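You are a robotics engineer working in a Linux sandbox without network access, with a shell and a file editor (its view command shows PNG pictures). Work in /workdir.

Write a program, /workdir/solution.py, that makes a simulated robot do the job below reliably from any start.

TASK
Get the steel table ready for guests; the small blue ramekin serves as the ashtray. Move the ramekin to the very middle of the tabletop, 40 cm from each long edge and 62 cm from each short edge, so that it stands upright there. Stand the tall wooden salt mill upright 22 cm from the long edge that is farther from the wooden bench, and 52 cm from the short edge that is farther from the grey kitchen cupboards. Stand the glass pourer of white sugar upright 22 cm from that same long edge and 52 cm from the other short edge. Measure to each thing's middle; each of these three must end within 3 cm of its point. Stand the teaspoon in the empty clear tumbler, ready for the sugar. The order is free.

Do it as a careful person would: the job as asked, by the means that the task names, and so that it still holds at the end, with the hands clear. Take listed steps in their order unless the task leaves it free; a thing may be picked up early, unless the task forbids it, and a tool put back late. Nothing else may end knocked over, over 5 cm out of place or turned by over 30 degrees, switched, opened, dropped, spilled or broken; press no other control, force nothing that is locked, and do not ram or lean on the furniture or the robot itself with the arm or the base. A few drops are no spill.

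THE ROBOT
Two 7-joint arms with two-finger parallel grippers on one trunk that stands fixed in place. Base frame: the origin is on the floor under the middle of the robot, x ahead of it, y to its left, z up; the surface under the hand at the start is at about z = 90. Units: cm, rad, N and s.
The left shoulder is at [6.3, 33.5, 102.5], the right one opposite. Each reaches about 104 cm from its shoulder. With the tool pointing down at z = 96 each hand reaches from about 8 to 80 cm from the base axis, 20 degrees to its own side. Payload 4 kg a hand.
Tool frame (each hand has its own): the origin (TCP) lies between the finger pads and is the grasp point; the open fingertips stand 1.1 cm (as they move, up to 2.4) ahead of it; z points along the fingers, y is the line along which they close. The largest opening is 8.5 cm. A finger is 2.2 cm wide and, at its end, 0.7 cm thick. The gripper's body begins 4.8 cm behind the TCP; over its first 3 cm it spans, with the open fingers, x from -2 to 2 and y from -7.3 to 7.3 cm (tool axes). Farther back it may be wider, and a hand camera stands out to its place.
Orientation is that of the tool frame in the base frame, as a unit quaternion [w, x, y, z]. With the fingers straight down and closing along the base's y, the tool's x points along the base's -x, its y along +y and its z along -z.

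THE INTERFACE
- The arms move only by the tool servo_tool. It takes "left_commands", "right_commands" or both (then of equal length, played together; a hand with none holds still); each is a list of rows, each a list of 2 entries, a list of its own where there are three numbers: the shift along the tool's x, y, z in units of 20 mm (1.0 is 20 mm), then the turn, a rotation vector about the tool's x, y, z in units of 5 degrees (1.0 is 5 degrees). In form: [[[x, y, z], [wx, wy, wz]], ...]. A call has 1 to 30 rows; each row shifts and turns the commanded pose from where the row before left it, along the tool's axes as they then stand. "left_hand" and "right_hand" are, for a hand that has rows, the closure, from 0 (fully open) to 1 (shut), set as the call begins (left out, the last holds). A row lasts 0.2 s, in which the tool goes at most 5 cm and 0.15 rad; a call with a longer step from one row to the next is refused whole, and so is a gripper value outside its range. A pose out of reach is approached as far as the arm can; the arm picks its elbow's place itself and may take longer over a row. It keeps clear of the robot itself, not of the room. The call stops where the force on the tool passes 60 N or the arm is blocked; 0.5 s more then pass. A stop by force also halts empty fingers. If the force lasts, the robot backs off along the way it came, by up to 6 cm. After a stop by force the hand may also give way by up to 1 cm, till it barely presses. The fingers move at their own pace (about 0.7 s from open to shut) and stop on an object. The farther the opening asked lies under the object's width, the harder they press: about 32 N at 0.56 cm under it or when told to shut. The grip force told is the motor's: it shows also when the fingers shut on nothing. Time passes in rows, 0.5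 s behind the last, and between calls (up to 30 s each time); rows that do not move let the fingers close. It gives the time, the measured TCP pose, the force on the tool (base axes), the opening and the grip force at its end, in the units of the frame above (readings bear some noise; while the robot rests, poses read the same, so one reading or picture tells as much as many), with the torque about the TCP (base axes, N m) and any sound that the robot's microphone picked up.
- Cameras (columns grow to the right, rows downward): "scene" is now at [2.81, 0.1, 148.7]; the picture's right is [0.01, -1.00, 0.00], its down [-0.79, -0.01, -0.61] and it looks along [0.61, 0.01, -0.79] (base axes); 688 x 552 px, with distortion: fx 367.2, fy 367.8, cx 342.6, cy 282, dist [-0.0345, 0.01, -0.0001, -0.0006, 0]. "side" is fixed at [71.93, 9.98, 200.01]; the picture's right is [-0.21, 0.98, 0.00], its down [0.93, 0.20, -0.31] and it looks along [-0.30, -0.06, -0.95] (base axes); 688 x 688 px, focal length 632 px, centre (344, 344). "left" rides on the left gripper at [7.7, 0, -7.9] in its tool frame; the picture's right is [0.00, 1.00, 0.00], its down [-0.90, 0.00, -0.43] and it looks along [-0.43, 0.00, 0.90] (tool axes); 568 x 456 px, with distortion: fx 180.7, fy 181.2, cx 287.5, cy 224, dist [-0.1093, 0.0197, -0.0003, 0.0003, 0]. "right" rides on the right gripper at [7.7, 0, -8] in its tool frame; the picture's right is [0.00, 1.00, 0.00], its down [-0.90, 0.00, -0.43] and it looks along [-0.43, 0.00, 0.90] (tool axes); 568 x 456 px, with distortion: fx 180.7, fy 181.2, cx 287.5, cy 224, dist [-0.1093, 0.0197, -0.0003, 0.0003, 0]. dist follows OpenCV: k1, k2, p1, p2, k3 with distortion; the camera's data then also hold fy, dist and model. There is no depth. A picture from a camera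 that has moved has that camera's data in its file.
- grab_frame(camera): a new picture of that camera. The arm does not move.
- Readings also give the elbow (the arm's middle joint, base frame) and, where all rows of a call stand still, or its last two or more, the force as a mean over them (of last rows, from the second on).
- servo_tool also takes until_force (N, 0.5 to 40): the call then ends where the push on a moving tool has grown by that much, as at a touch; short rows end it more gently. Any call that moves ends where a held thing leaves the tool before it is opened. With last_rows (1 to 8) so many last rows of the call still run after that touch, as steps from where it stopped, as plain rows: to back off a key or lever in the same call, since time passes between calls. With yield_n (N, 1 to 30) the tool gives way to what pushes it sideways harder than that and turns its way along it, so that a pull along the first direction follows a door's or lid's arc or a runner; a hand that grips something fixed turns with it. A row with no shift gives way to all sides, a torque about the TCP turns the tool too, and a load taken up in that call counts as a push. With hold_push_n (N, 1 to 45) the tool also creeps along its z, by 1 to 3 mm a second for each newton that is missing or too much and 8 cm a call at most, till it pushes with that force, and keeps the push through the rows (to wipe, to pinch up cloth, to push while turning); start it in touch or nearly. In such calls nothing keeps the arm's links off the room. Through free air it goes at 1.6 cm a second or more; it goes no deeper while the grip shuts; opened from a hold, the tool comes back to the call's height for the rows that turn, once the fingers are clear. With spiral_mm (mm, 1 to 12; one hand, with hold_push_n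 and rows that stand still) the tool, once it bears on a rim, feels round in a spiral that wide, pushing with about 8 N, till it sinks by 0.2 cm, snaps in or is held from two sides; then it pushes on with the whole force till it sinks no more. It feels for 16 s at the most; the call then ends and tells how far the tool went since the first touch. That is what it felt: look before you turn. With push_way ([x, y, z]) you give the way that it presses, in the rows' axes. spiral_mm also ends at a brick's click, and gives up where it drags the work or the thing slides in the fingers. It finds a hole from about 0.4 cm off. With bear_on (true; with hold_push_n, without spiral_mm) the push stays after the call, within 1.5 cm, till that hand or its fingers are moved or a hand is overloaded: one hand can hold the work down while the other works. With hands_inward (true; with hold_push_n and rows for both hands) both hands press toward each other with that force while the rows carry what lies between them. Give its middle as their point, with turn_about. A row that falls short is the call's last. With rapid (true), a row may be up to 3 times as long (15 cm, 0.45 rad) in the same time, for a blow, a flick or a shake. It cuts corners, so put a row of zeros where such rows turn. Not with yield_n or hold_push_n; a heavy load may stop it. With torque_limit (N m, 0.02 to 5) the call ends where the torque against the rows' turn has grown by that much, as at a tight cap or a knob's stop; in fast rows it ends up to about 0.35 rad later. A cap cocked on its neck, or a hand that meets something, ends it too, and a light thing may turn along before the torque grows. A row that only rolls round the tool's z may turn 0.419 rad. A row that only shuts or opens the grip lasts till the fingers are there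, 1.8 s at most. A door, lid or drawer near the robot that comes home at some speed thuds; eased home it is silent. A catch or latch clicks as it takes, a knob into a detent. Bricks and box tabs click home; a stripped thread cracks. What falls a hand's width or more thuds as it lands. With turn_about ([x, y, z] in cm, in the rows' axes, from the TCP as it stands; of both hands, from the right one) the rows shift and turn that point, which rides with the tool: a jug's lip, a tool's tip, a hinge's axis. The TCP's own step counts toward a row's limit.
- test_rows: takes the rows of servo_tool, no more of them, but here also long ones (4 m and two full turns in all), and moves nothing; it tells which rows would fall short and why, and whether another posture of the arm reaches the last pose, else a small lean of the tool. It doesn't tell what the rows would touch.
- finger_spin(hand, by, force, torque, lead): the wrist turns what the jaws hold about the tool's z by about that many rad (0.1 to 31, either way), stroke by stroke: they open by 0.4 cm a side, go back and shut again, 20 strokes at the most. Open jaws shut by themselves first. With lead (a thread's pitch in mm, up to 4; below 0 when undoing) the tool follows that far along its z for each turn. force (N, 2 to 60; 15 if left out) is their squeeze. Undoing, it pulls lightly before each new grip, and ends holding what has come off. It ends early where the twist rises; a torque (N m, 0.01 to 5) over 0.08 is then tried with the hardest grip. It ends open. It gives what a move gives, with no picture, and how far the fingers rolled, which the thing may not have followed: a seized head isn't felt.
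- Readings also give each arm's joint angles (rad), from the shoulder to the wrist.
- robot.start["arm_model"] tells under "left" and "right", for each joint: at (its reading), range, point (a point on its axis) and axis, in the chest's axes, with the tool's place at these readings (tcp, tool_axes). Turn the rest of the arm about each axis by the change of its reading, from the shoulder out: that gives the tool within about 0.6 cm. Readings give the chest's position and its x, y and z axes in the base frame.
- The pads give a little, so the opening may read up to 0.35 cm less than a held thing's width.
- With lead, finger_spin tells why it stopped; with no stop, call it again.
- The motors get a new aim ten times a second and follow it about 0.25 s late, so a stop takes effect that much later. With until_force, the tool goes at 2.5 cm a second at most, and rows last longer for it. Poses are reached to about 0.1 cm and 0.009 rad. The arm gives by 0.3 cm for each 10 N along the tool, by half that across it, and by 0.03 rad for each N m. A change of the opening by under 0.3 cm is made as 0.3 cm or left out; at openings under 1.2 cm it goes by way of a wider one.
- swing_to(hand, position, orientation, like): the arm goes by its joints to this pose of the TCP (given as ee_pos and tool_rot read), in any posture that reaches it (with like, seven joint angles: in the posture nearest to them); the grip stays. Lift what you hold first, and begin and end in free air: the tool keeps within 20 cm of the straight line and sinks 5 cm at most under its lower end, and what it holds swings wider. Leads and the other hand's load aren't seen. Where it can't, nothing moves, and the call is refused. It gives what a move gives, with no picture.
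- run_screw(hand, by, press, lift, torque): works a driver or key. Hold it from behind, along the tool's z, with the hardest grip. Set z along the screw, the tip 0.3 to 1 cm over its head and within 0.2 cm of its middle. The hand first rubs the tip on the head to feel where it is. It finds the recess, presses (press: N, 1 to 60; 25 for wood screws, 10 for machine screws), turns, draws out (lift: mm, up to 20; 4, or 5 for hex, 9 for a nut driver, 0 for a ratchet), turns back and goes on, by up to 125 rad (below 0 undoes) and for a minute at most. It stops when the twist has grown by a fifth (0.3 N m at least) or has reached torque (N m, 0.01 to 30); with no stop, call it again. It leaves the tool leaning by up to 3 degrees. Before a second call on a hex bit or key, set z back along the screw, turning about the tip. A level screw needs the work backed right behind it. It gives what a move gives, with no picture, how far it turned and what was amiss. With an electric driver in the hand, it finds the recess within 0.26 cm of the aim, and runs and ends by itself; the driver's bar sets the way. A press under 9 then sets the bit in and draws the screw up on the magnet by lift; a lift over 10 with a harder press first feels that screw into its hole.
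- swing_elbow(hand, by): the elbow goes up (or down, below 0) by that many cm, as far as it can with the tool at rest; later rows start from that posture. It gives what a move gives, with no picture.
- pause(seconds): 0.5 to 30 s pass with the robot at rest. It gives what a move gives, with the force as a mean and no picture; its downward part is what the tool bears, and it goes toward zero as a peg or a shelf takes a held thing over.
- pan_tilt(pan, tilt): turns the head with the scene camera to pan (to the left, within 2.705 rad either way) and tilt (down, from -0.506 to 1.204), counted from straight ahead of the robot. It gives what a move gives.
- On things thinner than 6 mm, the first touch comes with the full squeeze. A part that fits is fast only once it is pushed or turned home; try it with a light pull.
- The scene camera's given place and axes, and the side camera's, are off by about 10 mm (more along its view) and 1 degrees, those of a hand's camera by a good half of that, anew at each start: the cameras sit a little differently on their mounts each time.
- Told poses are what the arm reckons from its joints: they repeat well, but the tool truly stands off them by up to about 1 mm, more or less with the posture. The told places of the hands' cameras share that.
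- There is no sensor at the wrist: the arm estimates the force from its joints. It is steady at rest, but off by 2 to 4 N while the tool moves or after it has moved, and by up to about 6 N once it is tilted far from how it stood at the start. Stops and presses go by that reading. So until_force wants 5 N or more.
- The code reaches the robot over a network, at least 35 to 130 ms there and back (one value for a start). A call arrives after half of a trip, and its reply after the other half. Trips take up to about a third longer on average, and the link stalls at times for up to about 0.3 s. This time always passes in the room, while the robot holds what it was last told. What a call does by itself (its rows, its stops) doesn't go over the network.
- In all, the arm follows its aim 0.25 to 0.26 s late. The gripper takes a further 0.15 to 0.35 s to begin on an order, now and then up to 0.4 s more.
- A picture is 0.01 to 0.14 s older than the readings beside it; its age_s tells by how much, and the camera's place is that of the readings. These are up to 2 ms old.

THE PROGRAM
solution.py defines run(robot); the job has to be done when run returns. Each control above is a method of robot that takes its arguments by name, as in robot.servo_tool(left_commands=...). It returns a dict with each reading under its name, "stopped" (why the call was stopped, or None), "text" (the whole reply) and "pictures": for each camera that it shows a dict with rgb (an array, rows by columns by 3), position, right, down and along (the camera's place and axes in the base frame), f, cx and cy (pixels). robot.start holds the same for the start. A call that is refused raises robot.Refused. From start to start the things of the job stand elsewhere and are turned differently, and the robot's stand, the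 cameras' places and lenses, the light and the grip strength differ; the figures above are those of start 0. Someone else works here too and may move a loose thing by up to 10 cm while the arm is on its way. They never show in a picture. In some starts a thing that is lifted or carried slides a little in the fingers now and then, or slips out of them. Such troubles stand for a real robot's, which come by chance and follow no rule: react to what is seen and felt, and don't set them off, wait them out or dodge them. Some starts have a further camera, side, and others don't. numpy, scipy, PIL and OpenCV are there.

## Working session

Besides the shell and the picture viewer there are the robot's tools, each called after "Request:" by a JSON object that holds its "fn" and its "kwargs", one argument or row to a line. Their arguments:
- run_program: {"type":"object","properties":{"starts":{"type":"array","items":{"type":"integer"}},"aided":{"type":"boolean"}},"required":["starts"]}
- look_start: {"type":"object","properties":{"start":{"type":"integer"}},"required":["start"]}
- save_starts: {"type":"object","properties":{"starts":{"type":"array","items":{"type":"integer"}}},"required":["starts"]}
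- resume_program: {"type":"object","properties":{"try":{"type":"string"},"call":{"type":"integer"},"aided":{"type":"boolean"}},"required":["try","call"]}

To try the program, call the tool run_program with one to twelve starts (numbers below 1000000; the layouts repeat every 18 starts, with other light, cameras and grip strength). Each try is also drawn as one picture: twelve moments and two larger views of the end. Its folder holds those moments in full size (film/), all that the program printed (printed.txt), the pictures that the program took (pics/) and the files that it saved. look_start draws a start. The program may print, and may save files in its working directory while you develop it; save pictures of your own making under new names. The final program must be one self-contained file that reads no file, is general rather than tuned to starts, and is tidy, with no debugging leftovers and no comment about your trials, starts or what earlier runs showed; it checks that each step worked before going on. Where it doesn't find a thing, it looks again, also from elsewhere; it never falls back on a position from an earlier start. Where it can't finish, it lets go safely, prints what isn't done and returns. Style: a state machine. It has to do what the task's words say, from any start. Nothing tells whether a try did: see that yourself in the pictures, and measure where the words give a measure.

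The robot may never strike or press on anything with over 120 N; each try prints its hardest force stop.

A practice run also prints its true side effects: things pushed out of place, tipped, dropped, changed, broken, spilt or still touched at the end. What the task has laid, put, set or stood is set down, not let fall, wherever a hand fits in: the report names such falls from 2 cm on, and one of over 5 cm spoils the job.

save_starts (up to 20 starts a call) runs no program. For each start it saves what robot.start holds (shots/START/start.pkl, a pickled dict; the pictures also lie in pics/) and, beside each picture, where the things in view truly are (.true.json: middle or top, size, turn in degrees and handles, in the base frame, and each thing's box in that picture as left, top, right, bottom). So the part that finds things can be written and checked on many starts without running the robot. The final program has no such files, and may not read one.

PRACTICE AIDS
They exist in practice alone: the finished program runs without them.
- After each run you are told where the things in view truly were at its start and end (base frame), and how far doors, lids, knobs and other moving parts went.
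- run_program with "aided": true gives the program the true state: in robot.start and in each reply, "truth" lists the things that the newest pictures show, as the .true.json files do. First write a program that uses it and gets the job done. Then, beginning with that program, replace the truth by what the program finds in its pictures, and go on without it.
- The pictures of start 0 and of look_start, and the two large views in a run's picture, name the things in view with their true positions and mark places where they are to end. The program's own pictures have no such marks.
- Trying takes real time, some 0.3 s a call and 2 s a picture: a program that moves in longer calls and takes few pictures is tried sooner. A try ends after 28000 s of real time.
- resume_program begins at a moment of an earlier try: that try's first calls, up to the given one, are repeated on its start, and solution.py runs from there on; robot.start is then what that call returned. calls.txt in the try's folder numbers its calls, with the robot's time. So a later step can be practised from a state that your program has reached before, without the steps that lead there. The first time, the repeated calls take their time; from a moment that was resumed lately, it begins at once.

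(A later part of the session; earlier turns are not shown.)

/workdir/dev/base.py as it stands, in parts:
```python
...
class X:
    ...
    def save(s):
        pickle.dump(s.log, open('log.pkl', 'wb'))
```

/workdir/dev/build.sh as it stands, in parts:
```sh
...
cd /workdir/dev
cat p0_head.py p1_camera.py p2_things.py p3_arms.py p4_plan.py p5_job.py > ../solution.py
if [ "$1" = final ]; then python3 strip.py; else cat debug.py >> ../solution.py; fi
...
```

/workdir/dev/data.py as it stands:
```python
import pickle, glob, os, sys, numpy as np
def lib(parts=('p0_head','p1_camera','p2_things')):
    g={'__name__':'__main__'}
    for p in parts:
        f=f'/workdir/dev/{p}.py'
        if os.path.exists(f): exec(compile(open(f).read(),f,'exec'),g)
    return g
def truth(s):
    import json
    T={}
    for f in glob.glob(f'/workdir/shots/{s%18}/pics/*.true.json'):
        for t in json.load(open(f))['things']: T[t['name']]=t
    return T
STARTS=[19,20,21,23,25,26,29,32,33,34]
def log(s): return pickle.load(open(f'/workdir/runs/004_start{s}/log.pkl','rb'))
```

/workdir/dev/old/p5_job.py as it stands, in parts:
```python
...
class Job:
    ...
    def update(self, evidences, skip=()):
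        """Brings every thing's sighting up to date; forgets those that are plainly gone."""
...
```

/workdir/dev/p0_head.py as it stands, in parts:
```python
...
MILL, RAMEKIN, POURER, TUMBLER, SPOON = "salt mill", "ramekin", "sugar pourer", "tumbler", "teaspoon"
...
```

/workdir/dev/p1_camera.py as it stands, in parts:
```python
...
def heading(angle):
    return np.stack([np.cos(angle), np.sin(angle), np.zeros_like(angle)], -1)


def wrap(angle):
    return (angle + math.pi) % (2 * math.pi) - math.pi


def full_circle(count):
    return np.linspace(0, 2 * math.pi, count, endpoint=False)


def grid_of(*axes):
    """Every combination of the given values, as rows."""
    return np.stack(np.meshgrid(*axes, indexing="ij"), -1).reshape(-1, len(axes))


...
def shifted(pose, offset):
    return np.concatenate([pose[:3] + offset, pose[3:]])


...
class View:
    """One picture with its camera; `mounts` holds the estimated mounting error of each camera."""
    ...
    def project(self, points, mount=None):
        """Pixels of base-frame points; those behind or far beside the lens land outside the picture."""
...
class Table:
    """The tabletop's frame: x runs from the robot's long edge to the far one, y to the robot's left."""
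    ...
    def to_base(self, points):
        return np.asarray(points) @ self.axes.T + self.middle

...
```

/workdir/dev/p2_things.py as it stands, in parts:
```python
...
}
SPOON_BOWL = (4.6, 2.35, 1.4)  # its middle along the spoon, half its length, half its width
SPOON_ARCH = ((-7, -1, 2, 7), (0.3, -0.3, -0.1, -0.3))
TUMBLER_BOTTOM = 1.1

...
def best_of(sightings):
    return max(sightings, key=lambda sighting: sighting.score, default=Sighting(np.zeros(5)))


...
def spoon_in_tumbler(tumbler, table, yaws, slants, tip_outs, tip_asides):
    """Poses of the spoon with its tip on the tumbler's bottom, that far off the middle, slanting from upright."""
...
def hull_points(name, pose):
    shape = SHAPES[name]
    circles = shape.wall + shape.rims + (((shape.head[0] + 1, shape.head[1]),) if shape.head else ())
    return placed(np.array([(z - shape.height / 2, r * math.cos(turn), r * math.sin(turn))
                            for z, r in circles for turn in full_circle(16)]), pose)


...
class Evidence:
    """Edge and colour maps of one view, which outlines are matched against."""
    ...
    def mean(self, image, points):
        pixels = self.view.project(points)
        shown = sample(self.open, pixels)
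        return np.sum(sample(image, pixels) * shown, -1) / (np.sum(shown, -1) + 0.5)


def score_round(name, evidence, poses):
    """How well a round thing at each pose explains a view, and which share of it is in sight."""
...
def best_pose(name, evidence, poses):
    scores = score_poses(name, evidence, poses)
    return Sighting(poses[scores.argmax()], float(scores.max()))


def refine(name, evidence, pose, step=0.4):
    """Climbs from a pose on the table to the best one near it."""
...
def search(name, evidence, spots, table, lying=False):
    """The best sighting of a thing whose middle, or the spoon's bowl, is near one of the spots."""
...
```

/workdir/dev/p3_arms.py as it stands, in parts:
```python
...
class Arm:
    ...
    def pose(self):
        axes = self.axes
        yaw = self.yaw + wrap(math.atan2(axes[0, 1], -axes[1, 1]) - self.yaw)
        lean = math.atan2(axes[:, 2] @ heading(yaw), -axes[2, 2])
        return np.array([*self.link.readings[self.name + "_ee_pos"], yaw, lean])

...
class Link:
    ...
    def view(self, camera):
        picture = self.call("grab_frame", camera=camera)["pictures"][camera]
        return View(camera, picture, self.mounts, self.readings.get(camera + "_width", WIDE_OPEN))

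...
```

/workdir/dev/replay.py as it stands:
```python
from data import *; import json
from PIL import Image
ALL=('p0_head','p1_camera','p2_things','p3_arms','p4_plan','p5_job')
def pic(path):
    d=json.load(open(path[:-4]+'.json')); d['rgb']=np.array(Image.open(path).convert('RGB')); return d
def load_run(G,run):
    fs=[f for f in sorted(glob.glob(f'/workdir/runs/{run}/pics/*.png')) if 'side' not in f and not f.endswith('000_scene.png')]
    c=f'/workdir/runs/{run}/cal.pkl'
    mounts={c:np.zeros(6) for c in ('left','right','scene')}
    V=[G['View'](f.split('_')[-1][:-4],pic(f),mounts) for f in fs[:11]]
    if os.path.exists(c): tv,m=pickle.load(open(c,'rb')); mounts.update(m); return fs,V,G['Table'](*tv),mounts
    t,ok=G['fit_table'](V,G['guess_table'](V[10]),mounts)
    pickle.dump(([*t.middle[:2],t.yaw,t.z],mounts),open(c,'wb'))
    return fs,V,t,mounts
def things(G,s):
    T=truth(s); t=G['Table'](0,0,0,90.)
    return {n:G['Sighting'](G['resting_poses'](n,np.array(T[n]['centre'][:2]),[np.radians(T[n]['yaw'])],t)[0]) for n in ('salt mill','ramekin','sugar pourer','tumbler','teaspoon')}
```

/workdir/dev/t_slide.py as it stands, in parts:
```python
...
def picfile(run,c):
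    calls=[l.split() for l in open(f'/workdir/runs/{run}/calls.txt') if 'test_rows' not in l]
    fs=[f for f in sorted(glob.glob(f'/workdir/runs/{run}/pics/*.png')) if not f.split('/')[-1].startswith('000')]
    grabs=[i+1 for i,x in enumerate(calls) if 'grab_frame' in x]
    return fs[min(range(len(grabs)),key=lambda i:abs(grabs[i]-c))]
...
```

```bash
cd /workdir; for s in 36 38 41 42 45 46 47; do echo == $s; awk '/PLAN teaspoon/{f=1} /PLAN (salt|sugar|ram)/{f=0} f' runs/007_start$s/log.txt | grep -E "PLAN|hold|shut|set|home" | cut -c1-170; done | head -90
```

```text
== 36
  18.8 #16 PLAN teaspoon right lean 12 side 1 cost 9.1 grasp [36.63  9.68 92.6  -0.85  0.21] release [ 34.85 -32.36 102.54  -1.83  -0.94] legs 6 top 21.4 
  54.4 #29 shut | at [36.89  9.99 92.58 -0.91  0.21] F [1.3, 2.7, 2.7] w 0.89
  54.4 #30 hold 0.0 1.0 0 0.4 0.35 
  56.0 #33 hold 0.0 1.0 0 0.41 0.38 
  58.4 #36 hold 0.5 0.0 -4 0.3 0.26 
  60.8 #39 hold 0.5 0.0 -4 0.3 0.28 
 122.8 #83 PLAN teaspoon left lean 12 side -1 cost 12.3 grasp [35.28 -2.33 92.6   1.7  -0.21] release [ 34.33 -34.82 102.54  -1.57   0.94] legs 4 top 21.4 
 143.1 #96 shut | at [35.19 -3.12 92.64  1.66 -0.21] F [-0.7, -0.1, 2.5] w 0.84
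 143.1 #97 hold 0.0 0.0 0 0.0 0.0 
 144.6 #100 hold 0.0 0.0 0 0.0 0.0 
 158.7 #110 PLAN teaspoon right lean 12 side 1 cost 8.9 grasp [38.76  1.96 92.6  -1.17  0.21] release [ 34.75 -32.46 102.54  -1.83  -0.94] legs 6 top 21.4 
 181.6 #123 shut | at [38.52  2.08 92.58 -1.13  0.21] F [-1.0, 1.7, 3.4] w 0.89
 181.6 #124 hold 0.5 1.5 -4 0.58 0.47 
 183.2 #127 hold 0.0 1.0 0 0.63 0.58 
 185.3 #130 hold 0.0 0.0 0 0.41 0.41 
 187.7 #133 hold 0.0 0.0 0 0.39 0.39 
 200.5 #142 PLAN teaspoon left lean 12 side -1 cost 10.4 grasp [36.13  5.76 92.6   1.55 -0.21] release [ 34.7  -33.91 102.82  -0.79   1.06] legs 4 top 21.8 
 221.8 #155 shut | at [35.38  6.69 92.63  1.63 -0.21] F [-2.5, 0.6, 5.2] w 0.89
 221.8 #156 hold 0.0 0.0 0 0.0 0.0 
 223.3 #159 hold 0.0 0.0 0 0.0 0.0 
 226.1 #162 hold 0.0 0.0 0 0.0 0.0 
 229.6 #165 hold 0.0 0.0 0 0.0 0.0 
 233.2 #168 hold 0.0 0.0 0 0.0 0.0 
 236.8 #171 hold 0.0 0.0 0 0.0 0.0 
 243.1 #173 set [ 34.7  -33.91 102.82  -0.79   1.06] stopped in row 26 (left hand): touch;  | at [ 34.76 -33.96 103.71  -0.78   1.07] F [-2.0, 3.6, 1.0] w 0.89
 248.2 #177 home (34.7 -35.0 180/-67 s0.19) 
== 38
 114.0 #74 PLAN teaspoon right lean 12 side -1 cost 7.3 grasp [41.84  3.01 92.58 -1.23 -0.21] release [ 51.52 -52.86 102.8   -1.57   1.06] legs 6 top 21.8 
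 133.4 #87 shut | at [41.47  3.56 92.62 -1.19 -0.21] F [-1.6, -1.0, 2.0] w 0.9
 133.4 #88 hold 0.0 0.0 0 0.0 0.0 
 134.8 #91 hold 0.0 0.0 0 0.0 0.0 
 136.5 #94 hold 0.0 0.0 0 0.0 0.0 
 138.9 #97 hold 0.0 0.0 0 0.0 0.0 
 141.8 #100 hold 0.0 0.0 0 0.0 0.0 
 144.6 #103 hold 0.0 0.0 0 0.0 0.0 
 147.3 #106 hold 0.0 0.0 0 0.0 0.0 
 150.1 #109 hold 0.0 0.0 0 0.0 0.0 
 156.1 #111 set [ 51.52 -52.86 102.8   -1.57   1.06] None | at [ 51.6  -52.78 102.69  -1.57   1.06] F [-0.1, 1.2, 1.3] w 0.9
 161.4 #115 home (51.8 -53.5 97/-67 s0.29) 
== 41
  19.4 #16 PLAN teaspoon right lean 12 side -1 cost 9.1 grasp [41.96 -8.39 92.6   2.28 -0.21] release [ 61.25 -14.3  102.54   1.57   0.94] legs 4 top 21.4 
  61.2 #30 shut | at [42.34 -8.78 92.61  2.21 -0.21] F [-1.2, -0.2, 4.7] w 0.83
  61.2 #31 hold 0.0 0.0 0 0.0 0.0 
  63.0 #34 hold 0.0 0.0 0 0.0 0.0 
  65.5 #37 hold 0.0 0.0 0 0.0 0.0 
  68.0 #40 hold 0.0 0.0 0 0.0 0.0 
  70.7 #43 hold 0.0 0.0 0 0.0 0.0 
  75.1 #46 hold 0.0 0.0 0 0.0 0.0 
  81.5 #48 set [ 61.25 -14.3  102.54   1.57   0.94] None | at [ 61.24 -14.21 102.47   1.57   0.94] F [-3.7, 2.4, -2.4] w 0.83
  86.8 #52 home (61.6 -15.2 255/-64 s0.42) 
== 42
  84.7 #56 PLAN teaspoon right lean 12 side 1 cost 9.2 grasp [33.06 10.86 92.53 -0.84  0.21] release [ 57.14 -40.6  102.48  -1.83  -0.94] legs 6 top 21.4 
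 105.7 #70 shut | at [33.42 11.31 92.67 -0.92  0.21] F [-3.2, -0.6, 3.8] w 0.89
 105.7 #71 hold 0.0 0.0 0 0.51 0.51 
 107.2 #74 hold 0.0 0.0 0 0.49 0.49 
 109.3 #77 hold 0.0 0.5 4 0.54 0.51 
 112.2 #80 hold 0.5 -0.5 -4 0.57 0.54 
 114.9 #83 hold 0.0 0.0 0 0.59 0.59 
 117.5 #86 hold 0.0 0.0 0 0.53 0.53 
 120.1 #89 hold 0.0 0.0 0 0.53 0.53 
 122.8 #92 hold 0.0 0.5 0 0.29 0.29 
 128.8 #94 set [ 57.14 -40.6  102.48  -1.83  -0.94] None | at [ 57.15 -40.45 102.47  -1.83  -0.94] F [0.5, 3.5, -0.2] w 0.89
 133.8 #98 home (57.3 -41.1 247/-64 s0.51) 
== 45
  88.6 #57 PLAN teaspoon right lean 12 side 1 cost 8.5 grasp [32.01 -3.87 92.55  0.64  0.21] release [ 40.93 -44.75 102.77   1.83  -1.06] legs 5 top 21.8 
 109.7 #71 shut | at [31.81 -3.52 92.6   0.64  0.21] F [0.0, 0.4, 3.2] w 0.89
 109.7 #72 hold -0.5 0.5 4 0.54 0.5 
 111.2 #75 hold 0.0 -1.0 -4 0.55 0.49 
 113.0 #78 hold 0.0 -1.0 -4 0.55 0.52 
 116.0 #81 hold 0.0 0.0 0 0.54 0.54 
 118.8 #84 hold 0.0 -1.0 -4 0.68 0.51 
 121.5 #87 hold 0.0 -1.0 -4 0.65 0.51 
 124.3 #90 hold 0.5 -0.5 -4 0.47 0.43 
 130.5 #92 set [ 40.93 -44.75 102.77   1.83  -1.06] None | at [ 40.87 -44.75 102.65   1.83  -1.06] F [1.5, -2.4, -0.4] w 0.89
 136.1 #96 home (40.9 -45.8 105/-50 s0.47) 
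== 46
  18.1 #16 PLAN teaspoon right lean 12 side 1 cost 8.7 grasp [52.49 -1.23 92.53  2.76  0.21] release [ 52.83 -46.71 102.47   2.36  -0.94] legs 5 top 21.4 
  60.9 #31 shut | at [51.59 -0.78 92.59  2.79  0.21] F [-1.5, 0.3, 4.8] w 0.88
  60.9 #32 hold 0.0 -1.0 -4 0.5 0.47 
  62.3 #35 hold 0.0 0.5 0 0.54 0.54 
  64.4 #38 hold 0.0 0.5 0 0.54 0.54 
  67.1 #41 hold -0.5 0.5 4 0.47 0.44 
  69.7 #44 hold 0.0 -1.0 -4 0.52 0.51 
  72.3 #47 hold 0.5 1.0 -4 0.47 0.42 
  74.9 #50 hold 0.5 1.0 -4 0.35 0.3 
  81.0 #52 set [ 52.83 -46.71 102.47   2.36  -0.94] None | at [ 52.87 -46.7  102.42   2.36  -0.94] F [0.9, 3.7, 0.2] w 0.88
  86.4 #56 home (52.0 -46.1 135/-67 s0.51) 
== 47
 120.6 #74 PLAN teaspoon right lean 12 side 1 cost 9.0 grasp [27.43 -7.91 92.51  1.62  0.21] release [ 35.44 -45.57 102.45   1.83  -0.94] legs 5 top 21.4 
```

```bash
cd /workdir/dev; time python3 t_plan.py "range(18)"
```

```text
0 ram r20/-1 up3 c0 | tea r12/1 up13 c9 | sal r20/1 up3 c0 | sug l20/1 up3 c1  2
1 ram r20/-1 up3 c1 | tea l12/-1 up8 c9 | sal r20/1 up3 c0 | sug l28/1 up3 c7  2
2 ram r28/1 up3 c1 | tea r12/-1 up4 c7 | sal r20/1 up3 c0 | sug l36/1 up3 c14  2
3 ram r20/1 up3 c6 | sal r20/1 up3 c5 | tea r0/-1 up4 c15 | sug r20/1 up3 c1  3
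4 ram r28/-1 up3 c13 | tea r12/-1 up13 c9 | sal l20/1 up3 c0 | sug l20/1 up3 c1  2
5 ram l28/-1 up3 c4 | tea r12/-1 up9 c9 | sal r28/1 up3 c0 | sug l20/1 up3 c19  2
6 ram r20/-1 up3 c4 | tea r12/1 up8 c9 | sal r20/1 up3 c0 | sug l20/1 up3 c5  2
7 ram r20/1 up3 c1 | tea l12/1 up8 c10 | sal r20/1 up3 c0 | sug r28/1 up3 c1  2
8 ram r20/-1 up3 c6 | tea r12/1 up9 c10 | sal l20/1 up3 c5 | sug l20/1 up3 c1  2
9 ram r20/1 up3 c2 | tea r12/1 up8 c9 | sal r20/1 up3 c0 | sug l20/1 up3 c2  2
10 ram r20/-1 up3 c2 | tea r12/-1 up8 c9 | sal l20/1 up3 c1 | sug l36/1 up3 c17  2
11 ram r20/1 up3 c1 | tea r12/1 up9 c10 | sal l20/1 up3 c0 | sug r20/1 up3 c1  2
12 ram r20/1 up3 c8 | tea r0/1 up8 c12 | sal r20/1 up3 c0 | sug l20/1 up3 c3  2
13 ram r28/1 up3 c1 | tea r12/1 up13 c9 | sal l20/1 up3 c0 | sug r28/1 up3 c1  2
14 ram r20/1 up3 c7 | tea r0/-1 up13 c15 | sal l20/1 up3 c0 | sug l28/1 up3 c7  3
15 ram r28/-1 up3 c8 | tea r12/1 up13 c8 | sal r20/1 up3 c3 | sug l28/1 up3 c5  2
16 ram r20/1 up3 c1 | tea l0/-1 up13 c12 | sal r20/1 up3 c13 | sug l20/1 up3 c1  3
17 ram r28/1 up3 c6 | tea r0/-1 up4 c12 | sal r20/1 up3 c2 | sug l20/1 up3 c13  3
real	0m44.889s
user	0m45.929s
sys	0m0.397s
```

```bash
cd /workdir; cat dev/t_find.py; for s in 36 38 40 41 42 45 46 47; do grep -E " home " runs/007_start$s/log.txt | head -3 | sed "s/^/$s /"; done; ls runs; ls runs/007_start36 runs/004_start19; python3 -c "
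import pickle;d=pickle.load(open('runs/004_start19/log.pkl','rb'));print(type(d),len(d));print([ (k if isinstance(d,dict) else type(k)) for k in d][:30])"
```

```text
from data import *; import time
G=lib(); globals().update(G)
np.set_printoptions(precision=2,suppress=True,linewidth=200)
cal=pickle.load(open('/tmp/cal.pkl','rb'))
CL={POURER:8,RAMEKIN:9,MILL:10,TUMBLER:11,SPOON:12}
mode=sys.argv[1]
R={}
for s in STARTS:
    L=log(s); mid,yaw,mounts=cal[s]; t=Table(mid[0],mid[1],yaw,mid[2]); T=truth(s)
    ev=Evidence(View(L[7]['cam'],L[7]['pic'],mounts),t)
    for name in (MILL,RAMEKIN,POURER,TUMBLER,SPOON):
        c=np.array(T[name]['centre'][:2]); t0=time.time()
        if mode=='scene':
            step=0.7; sp=t.to_base(np.stack(np.meshgrid(np.arange(-39,10,step),np.arange(-61,61,step),[0.]),-1).reshape(-1,3))[:,:2]
        else:
            ev=Evidence(View(L[CL[name]]['cam'],L[CL[name]]['pic'],mounts),t)
            step=0.4; sp=c+np.stack(np.meshgrid(np.arange(-12,12,step),np.arange(-12,12,step)),-1).reshape(-1,2)
        f=search(name,[ev],sp,name==SPOON,step)
        good=[q for q in f if np.linalg.norm(q.xy-c)<2 and (name!=SPOON or abs(wrap(q.yaw-np.radians(T[name]['yaw'])))<0.3)]
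        bad=[q for q in f if q not in good]
        g=good[0] if good else Sighting(0,0)
        R.setdefault(name,[]).append([g.score,bad[0].score,*(g.xy-c),np.degrees(wrap(g.yaw-np.radians(T[name]['yaw']))) if name==SPOON else 0,time.time()-t0])
        if name!=TUMBLER and name!=SPOON: ev.hide(hull_points(name,f[0],t))
for n,r in R.items():
    r=np.array(r); print(n,'\n  true ',r[:,0],'\n  false',r[:,1],'\n  dx',r[:,2],'dy',r[:,3],'t',r[:,5].mean().round(1))
    if n==SPOON: print('  yaw',r[:,4].round())
36  248.2 #177 home (34.7 -35.0 180/-67 s0.19) 
38  161.4 #115 home (51.8 -53.5 97/-67 s0.29) 
40  218.1 #132 home (53.5 -37.8 338/-53 s0.20) 
41   86.8 #52 home (61.6 -15.2 255/-64 s0.42) 
42  133.8 #98 home (57.3 -41.1 247/-64 s0.51) 
45  136.1 #96 home (40.9 -45.8 105/-50 s0.47) 
46   86.4 #56 home (52.0 -46.1 135/-67 s0.51) 
47  173.2 #113 home (35.4 -44.2 112/-67 s0.43) 
002_start0
003_start0
004_start19
004_start20
004_start21
004_start23
004_start25
004_start26
004_start29
004_start32
004_start33
004_start34
005_start0
006_start0
006_start19
006_start20
006_start32
007_start36
007_start37
007_start38
007_start39
007_start40
007_start41
007_start42
007_start43
007_start44
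007_start45
007_start46
007_start47
008_start45
runs/004_start19:
calls.txt
film
film.png
log.pkl
pics
printed.txt
solution.py

runs/007_start36:
cal.pkl
calls.txt
film
film.png
log.txt
pics
printed.txt
solution.py
<class 'list'> 13
[<class 'dict'>, <class 'dict'>, <class 'dict'>, <class 'dict'>, <class 'dict'>, <class 'dict'>, <class 'dict'>, <class 'dict'>, <class 'dict'>, <class 'dict'>, <class 'dict'>, <class 'dict'>, <class 'dict'>]
```

```bash
cd /workdir/dev; ls /tmp/cal.pkl; cat > t_find.py <<'EOF'
from replay import *; from t_slide import picfile; import re
G=lib(ALL); G['debug']=lambda *a:None; globals().update(G)
np.set_printoptions(precision=2,suppress=True,linewidth=250)
cal=pickle.load(open('/tmp/cal.pkl','rb'))
cases={'scene':[],'close':[],'aim':[]}
for s in STARTS:
    L=log(s); mid,yaw,mounts=cal[s]; t=Table(mid[0],mid[1],yaw,mid[2])
    for k,i in (('scene',7),('close',12)): cases[k].append((s,t,Evidence(View(L[i]['cam'],L[i]['pic'],mounts),t)))
for s in range(36,48):
    run=f'007_start{s}'; fs,V,t,m=load_run(G,run)
    cases['scene'].append((s,t,Evidence(V[10],t)))
    on=False
    for l in open(f'/workdir/runs/{run}/log.txt'):
        if 'PLAN tea' in l: on=True
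        if on and re.search(r'seen tea\S*\([^)]*\)\s*$',l) and s not in (39,40):
            f=picfile(run,int(l.split()[1][1:])); cases['aim'].append((s,t,Evidence(View(f.split('_')[-1][:-4],pic(f),m),t)))
        if on and ' shut ' in l: break
for arch in (G['SPOON_ARCH'],((-7,-5,-2.6,0,1.7,2.6,7),(-0.55,-0.5,-0.2,0.4,0.6,0.35,0.25)),((-7,-4,1.5,2.6,7),(-0.5,-0.4,0.5,0.25,0.2))):
    G['SPOON_ARCH']=arch
    for k,cs in cases.items():
        R=[]
        for s,t,e in cs:
            T=things(G,s); p=T[SPOON].pose
            g=best_of(refine(SPOON,e,shifted(p,np.array([dx,dy,0]))) for dx in (-.4,0,.4) for dy in (-.4,0,.4))
            sp=t.to_base(grid_of(np.arange(-39.5,30,0.6),np.arange(-61.5,62,0.6),[1.0]))[:,:2]
            if k!='scene': sp=sp[np.linalg.norm(sp-p[:2],axis=1)<14]
            b=search(SPOON,e,sp[np.linalg.norm(sp-p[:2]-4.6*heading(p[3])[:2],axis=1)>2.5],t)
            d=g.xy-p[:2]; R.append([g.score,b.score if np.linalg.norm(b.xy-p[:2])>2 else 0,d@heading(p[3])[:2],d@heading(p[3]+np.pi/2)[:2],np.degrees(wrap(g.pose[3]-p[3]))])
        R=np.array(R); print(k,len(R),'true min/mean %.2f %.2f'%(R[:,0].min(),R[:,0].mean()),'false max/mean %.2f %.2f'%(R[:,1].max(),R[:,1].mean()),'rms along/across/yaw',np.sqrt((R[:,2:]**2).mean(0)),'max',np.abs(R[:,2:]).max(0))
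    print()
EOF
time python3 t_find.py
```

```text
/tmp/cal.pkl
scene 22 true min/mean 0.49 0.58 false max/mean 0.46 0.42 rms along/across/yaw [0.48 0.29 2.74] max [ 0.95  0.92 10.31]
close 10 true min/mean 0.48 0.60 false max/mean 0.36 0.20 rms along/across/yaw [0.31 0.1  0.8 ] max [0.52 0.21 1.72]
aim 20 true min/mean 0.43 0.58 false max/mean 0.40 0.22 rms along/across/yaw [0.65 0.25 1.53] max [1.06 0.46 4.3 ]

scene 22 true min/mean 0.42 0.54 false max/mean 0.44 0.41 rms along/across/yaw [0.77 0.35 4.78] max [ 1.45  0.92 12.46]
close 10 true min/mean 0.48 0.59 false max/mean 0.36 0.19 rms along/across/yaw [0.42 0.11 0.92] max [0.71 0.25 1.72]
aim 20 true min/mean 0.42 0.58 false max/mean 0.39 0.11 rms along/across/yaw [0.95 0.32 2.41] max [1.81 0.97 8.59]

scene 22 true min/mean 0.44 0.55 false max/mean 0.45 0.41 rms along/across/yaw [0.7  0.37 4.48] max [ 1.35  0.97 12.89]
close 10 true min/mean 0.48 0.59 false max/mean 0.36 0.19 rms along/across/yaw [0.42 0.1  0.92] max [0.71 0.19 1.72]
aim 20 true min/mean 0.42 0.58 false max/mean 0.39 0.11 rms along/across/yaw [0.84 0.31 2.43] max [1.65 0.97 8.59]

real	7m30.426s
user	7m24.509s
sys	0m1.086s
```

```bash
cd /workdir/dev
sed -i 's/^for arch in.*/if __name__=="__main__":\n  pass\nfor arch in ():/' t_find.py
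cat > /tmp/t1.py <<'EOF'
import sys; sys.path.insert(0,'/workdir/dev')
from t_find import *
for arch,bowl in ((G['SPOON_ARCH'],(4.6,2.35,1.4)),(((-7,-4,1.5,2.6,7),(-0.5,-0.4,0.5,0.25,0.2)),(4.6,2.35,1.4)),(((-7,-4,1.5,2.6,7),(-0.5,-0.4,0.3,0.0,-0.1)),(4.6,2.35,1.4))):
    G['SPOON_ARCH']=arch; G['SPOON_BOWL']=bowl
    for k in ('close','aim'):
        R=[]
        for s,t,e in cases[k]:
            T=things(G,s); p=T[SPOON].pose
            g=best_of(refine(SPOON,e,shifted(p,np.array([dx,dy,0]))) for dx in (-.4,0,.4) for dy in (-.4,0,.4))
            d=g.xy-p[:2]; b=p[:3]+4.6*heading(p[3]); run=(b[:2]-e.eye[:2])/(e.eye[2]-90); a,c=heading(p[3])[:2],heading(p[3]+np.pi/2)[:2]
            db=d+4.6*(heading(g.pose[3])-heading(p[3]))[:2]
            R.append([run@a,run@c,db@a,db@c,g.score,np.degrees(wrap(g.pose[3]-p[3]))])
        R=np.array(R); R=R[np.argsort(R[:,0])]; print(k); print(R.T[[0,2,4]] if k=='aim' else R.T[[0,2,1,3]])
EOF
time python3 /tmp/t1.py
```

```text
close
[[ 0.07  0.09  0.09  0.11  0.14  0.15  0.15  0.18  0.18  0.19]
 [ 0.2  -0.05 -0.    0.03  0.36  0.43  0.45  0.2   0.52  0.35]
 [-0.   -0.04 -0.05 -0.04  0.04 -0.05 -0.05  0.03 -0.03  0.02]
 [-0.08  0.06 -0.14  0.04 -0.03 -0.01 -0.07  0.12 -0.04  0.08]]
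aim
[[0.2  0.21 0.21 0.22 0.22 0.23 0.23 0.24 0.24 0.25 0.26 0.26 0.27 0.28 1.11 1.12 1.19 1.28 1.32 1.39]
 [0.45 0.91 0.37 0.32 0.31 0.81 0.35 0.25 0.65 0.46 0.67 0.6  0.25 0.65 0.88 0.84 0.49 0.69 0.96 1.06]
 [0.69 0.49 0.58 0.67 0.64 0.49 0.64 0.54 0.51 0.68 0.56 0.67 0.59 0.43 0.68 0.57 0.55 0.48 0.66 0.54]]
close
[[ 0.07  0.09  0.09  0.11  0.14  0.15  0.15  0.18  0.18  0.19]
 [ 0.27 -0.    0.05  0.08  0.42  0.54  0.55  0.4   0.71  0.45]
 [-0.   -0.04 -0.05 -0.04  0.04 -0.05 -0.05  0.03 -0.03  0.02]
 [-0.08  0.07 -0.16  0.06  0.15 -0.04  0.01  0.12 -0.09  0.11]]
aim
[[0.2  0.21 0.21 0.22 0.22 0.23 0.23 0.24 0.24 0.25 0.26 0.26 0.27 0.28 1.11 1.12 1.19 1.28 1.32 1.39]
 [0.6  0.35 0.85 0.54 0.42 0.37 0.5  0.45 0.86 0.57 0.47 0.71 0.45 0.82 1.34 0.47 1.03 1.65 1.59 0.96]
 [0.72 0.51 0.54 0.65 0.62 0.53 0.66 0.55 0.52 0.66 0.58 0.68 0.57 0.45 0.67 0.42 0.55 0.49 0.64 0.55]]
close
[[ 0.07  0.09  0.09  0.11  0.14  0.15  0.15  0.18  0.18  0.19]
 [ 0.24 -0.05 -0.    0.08  0.39  0.49  0.5   0.25  0.57  0.4 ]
 [-0.   -0.04 -0.05 -0.04  0.04 -0.05 -0.05  0.03 -0.03  0.02]
 [-0.08  0.06 -0.14 -0.01  0.11 -0.02 -0.07  0.15 -0.07  0.08]]
aim
[[0.2  0.21 0.21 0.22 0.22 0.23 0.23 0.24 0.24 0.25 0.26 0.26 0.27 0.28 1.11 1.12 1.19 1.28 1.32 1.39]
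 [0.5  0.28 0.37 0.43 0.34 0.31 0.45 0.3  0.8  0.46 0.36 0.64 0.3  0.81 1.09 1.11 0.71 1.07 1.24 1.29]
 [0.7  0.51 0.56 0.66 0.63 0.54 0.64 0.54 0.51 0.67 0.57 0.69 0.58 0.45 0.67 0.58 0.55 0.48 0.65 0.55]]
real	0m21.185s
user	0m20.122s
sys	0m0.987s
```

```bash
cd /workdir/dev; cat > /tmp/t1.py <<'EOF'
import sys; sys.path.insert(0,'/workdir/dev')
from t_find import *
A=((-7,-4,1.5,2.6,7),(0.5,0.4,-0.55,-0.35,-0.3))
for arch,bowl in ((G['SPOON_ARCH'],(4.6,2.35,1.4)),(A,(4.6,2.35,1.4)),(A,(4.8,2.2,1.4)),(A,(4.9,2.1,1.4)),(A,(4.8,2.2,1.3)),(A,(4.9,2.3,1.4))):
    G['SPOON_ARCH']=arch; G['SPOON_BOWL']=bowl; print(arch,bowl)
    for k in ('scene','close','aim'):
        R=[]
        for s,t,e in cases[k]:
            T=things(G,s); p=T[SPOON].pose
            g=best_of(refine(SPOON,e,shifted(p,np.array([dx,dy,0]))) for dx in (-.4,0,.4) for dy in (-.4,0,.4))
            d=g.xy-p[:2]; a,c=heading(p[3])[:2],heading(p[3]+np.pi/2)[:2]
            R.append([d@a,d@c,np.degrees(wrap(g.pose[3]-p[3])),g.score])
        R=np.array(R); print('  ',k,'mean',R.mean(0),'std',R.std(0),'min score %.2f'%R[:,3].min())
EOF
time python3 /tmp/t1.py
```

```text
((-7, -1, 2, 7), (0.3, -0.3, -0.1, -0.3)) (4.6, 2.35, 1.4)
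   scene mean [ 0.23 -0.02  0.04  0.58] std [0.42 0.29 2.74 0.06] min score 0.49
   close mean [ 0.25 -0.05  0.47  0.6 ] std [0.19 0.09 0.65 0.08] min score 0.48
   aim mean [ 0.6   0.09 -0.41  0.58] std [0.25 0.23 1.47 0.08] min score 0.43
((-7, -4, 1.5, 2.6, 7), (0.5, 0.4, -0.55, -0.35, -0.3)) (4.6, 2.35, 1.4)
   scene mean [ 0.2  -0.03  0.21  0.59] std [0.33 0.29 2.25 0.06] min score 0.50
   close mean [ 0.23 -0.04  0.56  0.6 ] std [0.18 0.09 0.55 0.08] min score 0.48
   aim mean [ 0.43  0.07 -0.37  0.59] std [0.19 0.23 1.58 0.08] min score 0.44
((-7, -4, 1.5, 2.6, 7), (0.5, 0.4, -0.55, -0.35, -0.3)) (4.8, 2.2, 1.4)
   scene mean [-0.03 -0.03  0.2   0.58] std [0.37 0.28 2.27 0.05] min score 0.49
   close mean [ 0.05 -0.04  0.6   0.59] std [0.26 0.09 0.75 0.09] min score 0.48
   aim mean [ 0.3   0.08 -0.17  0.6 ] std [0.18 0.23 1.44 0.07] min score 0.47
((-7, -4, 1.5, 2.6, 7), (0.5, 0.4, -0.55, -0.35, -0.3)) (4.9, 2.1, 1.4)
   scene mean [-0.15 -0.08  0.61  0.57] std [0.38 0.2  0.92 0.05] min score 0.47
   close mean [ 0.02 -0.04  0.73  0.58] std [0.32 0.11 0.77 0.09] min score 0.47
   aim mean [ 0.23  0.05 -0.19  0.6 ] std [0.15 0.23 1.33 0.07] min score 0.46
((-7, -4, 1.5, 2.6, 7), (0.5, 0.4, -0.55, -0.35, -0.3)) (4.8, 2.2, 1.3)
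   scene mean [-0.02 -0.03  0.18  0.58] std [0.34 0.29 2.33 0.05] min score 0.49
   close mean [ 0.05 -0.06  0.3   0.59] std [0.24 0.12 0.79 0.09] min score 0.48
   aim mean [0.28 0.07 0.11 0.59] std [0.18 0.26 1.31 0.07] min score 0.47
((-7, -4, 1.5, 2.6, 7), (0.5, 0.4, -0.55, -0.35, -0.3)) (4.9, 2.3, 1.4)
   scene mean [-0.09 -0.04 -0.04  0.58] std [0.34 0.28 2.34 0.06] min score 0.49
   close mean [-0.02 -0.03  0.6   0.6 ] std [0.23 0.09 0.61 0.08] min score 0.48
   aim mean [ 0.17  0.06 -0.17  0.59] std [0.22 0.23 1.31 0.08] min score 0.46
real	0m55.863s
user	0m55.284s
sys	0m0.670s
```

```bash
cd /workdir/dev; python3 - <<'EOF'
import re
s=open('p2_things.py').read()
s=s.replace("SPOON_BOWL = (4.6, 2.35, 1.4)","SPOON_BOWL = (4.8, 2.25, 1.4)").replace("SPOON_ARCH = ((-7, -1, 2, 7), (0.3, -0.3, -0.1, -0.3))","SPOON_ARCH = ((-7, -4, 1.5, 2.6, 7), (0.5, 0.4, -0.55, -0.35, -0.3))  # along it, and how far under its middle").replace("TUMBLER_BOTTOM = 1.1","TUMBLER_BOTTOM = 1.0")
open('p2_things.py','w').write(s)
EOF
cat > /tmp/t2.py <<'EOF'
import sys; sys.path.insert(0,'/workdir/dev')
from replay import *; from t_slide import picfile
G=lib(ALL); G['debug']=lambda *a:None; globals().update(G)
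rows=[]
for s,c in ((36,177),(38,115),(40,132),(41,52),(42,98),(45,96),(46,56),(47,113)):
    run=f'007_start{s}'; fs,V,t,m=load_run(G,run); f=picfile(run,c); T=things(G,s); row=[]
    nxt=[x for x in fs if x>f and 'scene' in x][0]
    for g,half in ((f,70),(nxt,50),(fs[10],50)):
        v=View(g.split('_')[-1][:-4],pic(g),m); u=v.project(T[TUMBLER].pose[None,:3]+[0,0,2])[0]
        row.append(Image.open(g).convert('RGB').crop((int(u[0]-half),int(u[1]-half),int(u[0]+half),int(u[1]+half))).resize((190,190),Image.BICUBIC))
    rows.append(row)
W=Image.new('RGB',(190*8,190*3))
for i,r in enumerate(rows):
    for j,im in enumerate(r): W.paste(im,(190*i,190*j))
W.save('/tmp/a.png')
EOF
python3 /tmp/t2.py
```

```text
(no output)
```

View /tmp/a.png

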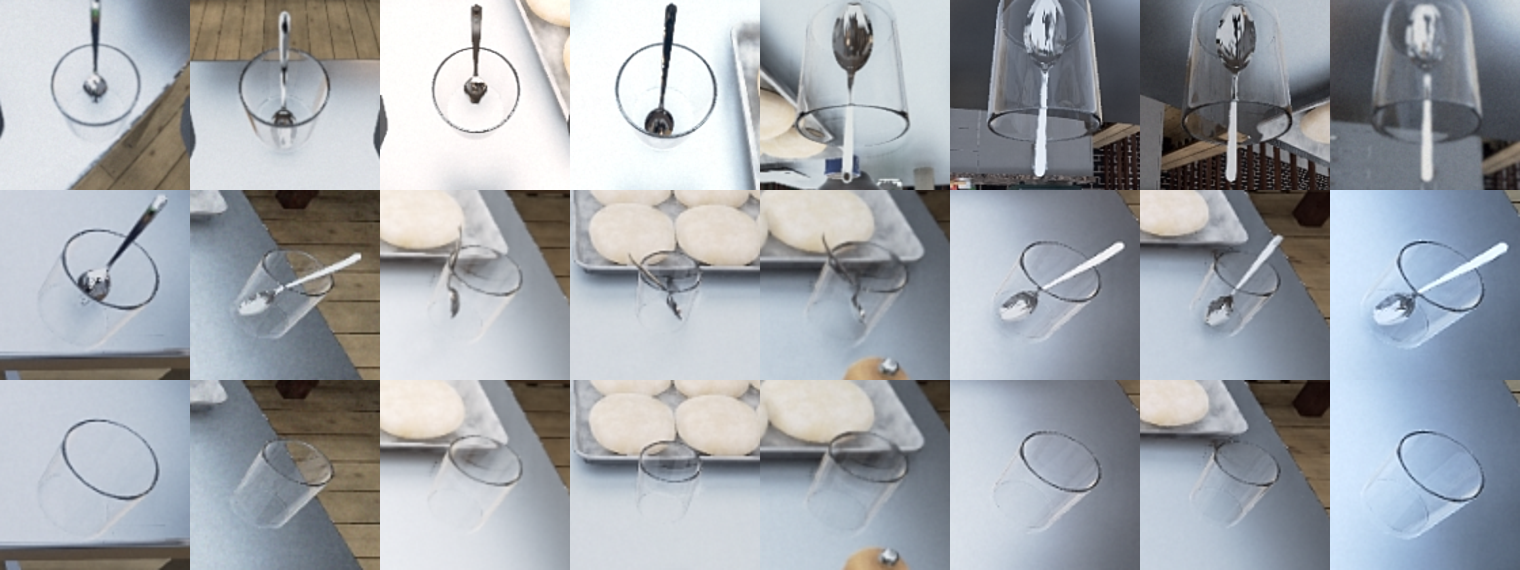

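```bash
cd /workdir/dev; cat > t_home.py <<'EOF'
from replay import *; from t_slide import picfile; import time
G=lib(ALL); G['debug']=lambda *a:None; globals().update(G)
np.set_printoptions(precision=2,suppress=True,linewidth=250)
C={'hand+':[],'scene+':[],'hand-':[],'scene-':[]}
def add(k,s,t,v):
    e=Evidence(v,t); T=things(G,s)[TUMBLER]; r=refine(TUMBLER,e,T.pose); C[k].append((t,r if r.score>.4 else T,e))
for s,c in ((36,177),(38,115),(40,132),(41,52),(42,98),(45,96),(46,56),(47,113)):
    run=f'007_start{s}'; fs,V,t,m=load_run(G,run); f=picfile(run,c)
    nxt=[x for x in fs if x>f and 'scene' in x][0]
    for g,k in ((f,'hand+'),(nxt,'scene+'),(fs[10],'scene-')): add(k,s,t,View(g.split('_')[-1][:-4],pic(g),m))
cal=pickle.load(open('/tmp/cal.pkl','rb'))
for s in STARTS:
    L=log(s); mid,yaw,mounts=cal[s]; t=Table(mid[0],mid[1],yaw,mid[2])
    for k,i in (('scene-',7),('hand-',11)): add(k,s,t,View(L[i]['cam'],L[i]['pic'],mounts))
def hyp(tb,t,signs=(1,-1)):
    return np.concatenate([spoon_in_tumbler(tb,t,full_circle(60),k*np.arange(0.3,0.8,0.08),k*np.arange(0,2.6,.6),np.arange(-1.5,1.6,0.5)) for k in signs])
if __name__=='__main__':
  for k,cs in C.items():
    for sg in (1,-1):
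        t0=time.time(); print(k,sg,np.array([best_pose(SPOON,e,hyp(tb,t,[sg])).score for t,tb,e in cs]),round((time.time()-t0)/len(cs),1))
EOF
time python3 t_home.py
```

```text
hand+ 1 [0.2  0.29 0.4  0.42 0.62 0.47 0.57 0.41] 0.2
hand+ -1 [0.31 0.31 0.49 0.37 0.63 0.48 0.6  0.42] 0.2
scene+ 1 [0.38 0.51 0.28 0.32 0.21 0.59 0.55 0.57] 0.2
scene+ -1 [0.36 0.45 0.28 0.36 0.16 0.55 0.54 0.52] 0.2
hand- 1 [0.05 0.05 0.08 0.05 0.05 0.07 0.08 0.05 0.03 0.04] 0.2
hand- -1 [0.05 0.06 0.1  0.07 0.1  0.1  0.09 0.1  0.05 0.08] 0.2
scene- 1 [0.37 0.11 0.12 0.16 0.16 0.26 0.13 0.3  0.27 0.12 0.12 0.17 0.35 0.3  0.31 0.14 0.11 0.32] 0.2
scene- -1 [0.36 0.13 0.09 0.11 0.1  0.15 0.09 0.2  0.17 0.11 0.13 0.12 0.36 0.32 0.21 0.1  0.09 0.18] 0.2
real	0m22.188s
user	0m21.753s
sys	0m0.578s
```

```bash
cd /workdir/dev; cat > t_aim.py <<'EOF'
from replay import *; from t_slide import picfile; import re
G=lib(ALL); G['debug']=lambda *a:None; globals().update(G)
np.set_printoptions(precision=2,suppress=True,linewidth=250)
name=sys.argv[1]; ims=[]
for run in sys.argv[2:]:
    fs,V,t,m=load_run(G,run); on=False; T=things(G,int(run.split('start')[1])); out=[]
    for l in open(f'/workdir/runs/{run}/log.txt'):
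        if 'PLAN '+name in l: on=l.split('cost')[0].split()[-5:-2]
        if on and re.search(r'seen '+name[:3]+r'(None|\([^)]*\))\s*$',l):
            f=picfile(run,int(l.split()[1][1:])); e=Evidence(View(f.split('_')[-1][:-4],pic(f),m),t)
            r=best_of(refine(name,e,shifted(T[name].pose,np.array([dx,dy,0]))) for dx in (-.4,0,.4) for dy in (-.4,0,.4))
            sc,sh=score_round(name,e,r.pose[None]); out.append('%s s%.2f raw%.2f sh%.2f d%s'%(l.split('seen')[1].strip()[3:],r.score,sc[0],sh[0],r.xy-T[name].xy))
            im=cv2.imread(f)
            for u in e.view.project(hull_points(name,T[name].pose)): cv2.circle(im,tuple(int(x) for x in u),1,(0,255,0),-1)
            ims.append(im[60:330,184:384])
        if on and ' shut ' in l: break
    print(run[-2:],on,' | '.join(out))
ims=ims[:16]; ims+=[ims[0]*0]*(16-len(ims)); cv2.imwrite('/tmp/a.png',np.vstack([np.hstack(ims[:8]),np.hstack(ims[8:])]))
EOF
python3 t_aim.py "salt mill" 007_start{36..47}
```

```text
Traceback (most recent call last):
  File "/workdir/dev/t_aim.py", line 1, in <module>
    from replay import *; from t_slide import picfile; import re
                          ^^^^^^^^^^^^^^^^^^^^^^^^^^^
  File "/workdir/dev/t_slide.py", line 21, in <module>
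    _,_,t,mounts=load_run(G,run)
                 ~~~~~~~~^^^^^^^
  File "/workdir/dev/replay.py", line 12, in load_run
    t,ok=G['fit_table'](V,G['guess_table'](V[10]),mounts)
                                           ~^^^^
IndexError: list index out of range
```

View /tmp/a.png

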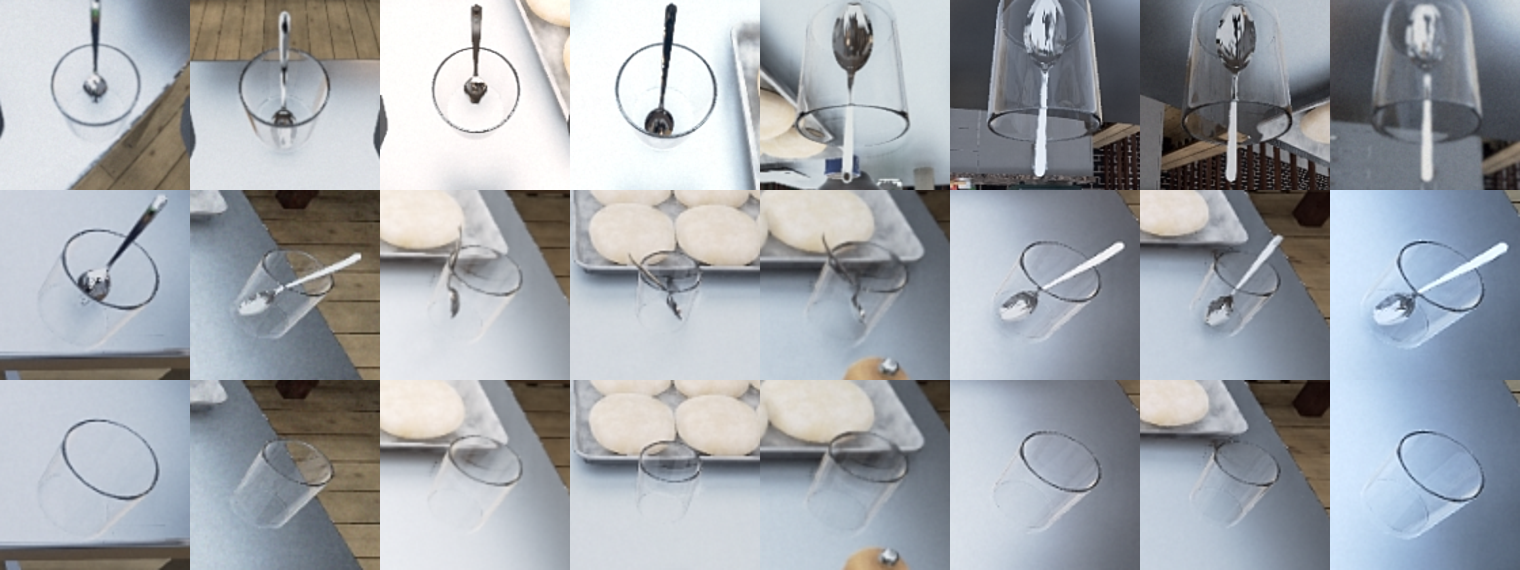

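```bash
cd /workdir/dev; sed -i "s/g={'__name__':'__main__'}/g={'__name__':'builtins'}/" data.py; sed -i "s/g={'__name__':'builtins'}/g={'__name__':'__main__'}/" data.py; sed -i 's/globals().update(G)/globals().update({k:v for k,v in G.items() if k!="__name__"})/' t_*.py; python3 t_aim.py "salt mill" 007_start{36..47}
```

```text
36 ['right', 'lean', '20'] (54.2 -23.1 s0.40) s0.40 raw0.40 sh1.00 d[-0.35 -0.05] | (54.1 -23.0 s0.39) s0.38 raw0.38 sh1.00 d[-0.4  0. ]
37 ['right', 'lean', '20'] (46.2 -9.5 s0.76) s0.77 raw0.77 sh1.00 d[-0.15  0.1 ] | (46.1 -9.9 s0.51) s0.51 raw0.51 sh1.00 d[-0.25 -0.25]
38 ['right', 'lean', '20'] (58.7 -13.8 s0.82) s0.83 raw0.83 sh1.00 d[0.05 0.2 ] | (58.5 -14.1 s0.57) s0.56 raw0.56 sh1.00 d[-0.15 -0.15]
39 ['right', 'lean', '20'] (59.3 -13.6 s0.88) s0.88 raw0.88 sh1.00 d[0.05 0.25] | (58.7 -13.6 s0.54) s0.54 raw0.54 sh1.00 d[-0.45  0.25]
40 ['left', 'lean', '20'] (57.6 -3.0 s0.71) s0.71 raw0.71 sh1.00 d[-0.1  -0.05] | (57.2 -2.9 s0.49) s0.48 raw0.48 sh1.00 d[-0.5   0.05]
41 ['right', 'lean', '28'] (42.5 -25.8 s0.83) s0.83 raw0.83 sh1.00 d[-0.1  -0.05] | (42.5 -25.8 s0.78) s0.78 raw0.78 sh1.00 d[-0.1  -0.05]
42 ['right', 'lean', '20'] (36.0 -31.8 s0.86) s0.87 raw0.87 sh1.00 d[ 0.   -0.15] | (35.9 -32.4 s0.42) s0.41 raw0.41 sh1.00 d[-0.15 -0.75]
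43 ['right', 'lean', '20'] (43.8 -22.6 s0.64) s0.65 raw0.65 sh1.00 d[-0.1 -0.1] | (43.5 -22.4 s0.44) s0.44 raw0.44 sh1.00 d[-0.4   0.05]
44 ['right', 'lean', '28'] (30.0 -20.6 s0.80) s0.81 raw0.81 sh1.00 d[0.   0.05] | (30.0 -20.6 s0.80) s0.81 raw0.81 sh1.00 d[0.  0.1]
45 ['right', 'lean', '20'] (53.3 -14.5 s0.87) s0.87 raw0.87 sh1.00 d[-0.2  0.2] | (53.3 -15.0 s0.56) s0.56 raw0.56 sh1.00 d[-0.15 -0.3 ]
46 ['left', 'lean', '20'] (33.1 -8.7 s0.79) s0.80 raw0.80 sh1.00 d[ 0.05 -0.05] | (33.1 -8.6 s0.66) s0.66 raw0.66 sh1.00 d[0.   0.05]
47 ['left', 'lean', '20'] (37.9 -17.1 s0.52) s0.51 raw0.51 sh1.00 d[0.05 0.05] | None s0.27 raw0.27 sh1.00 d[-0.25  0.4 ]
```

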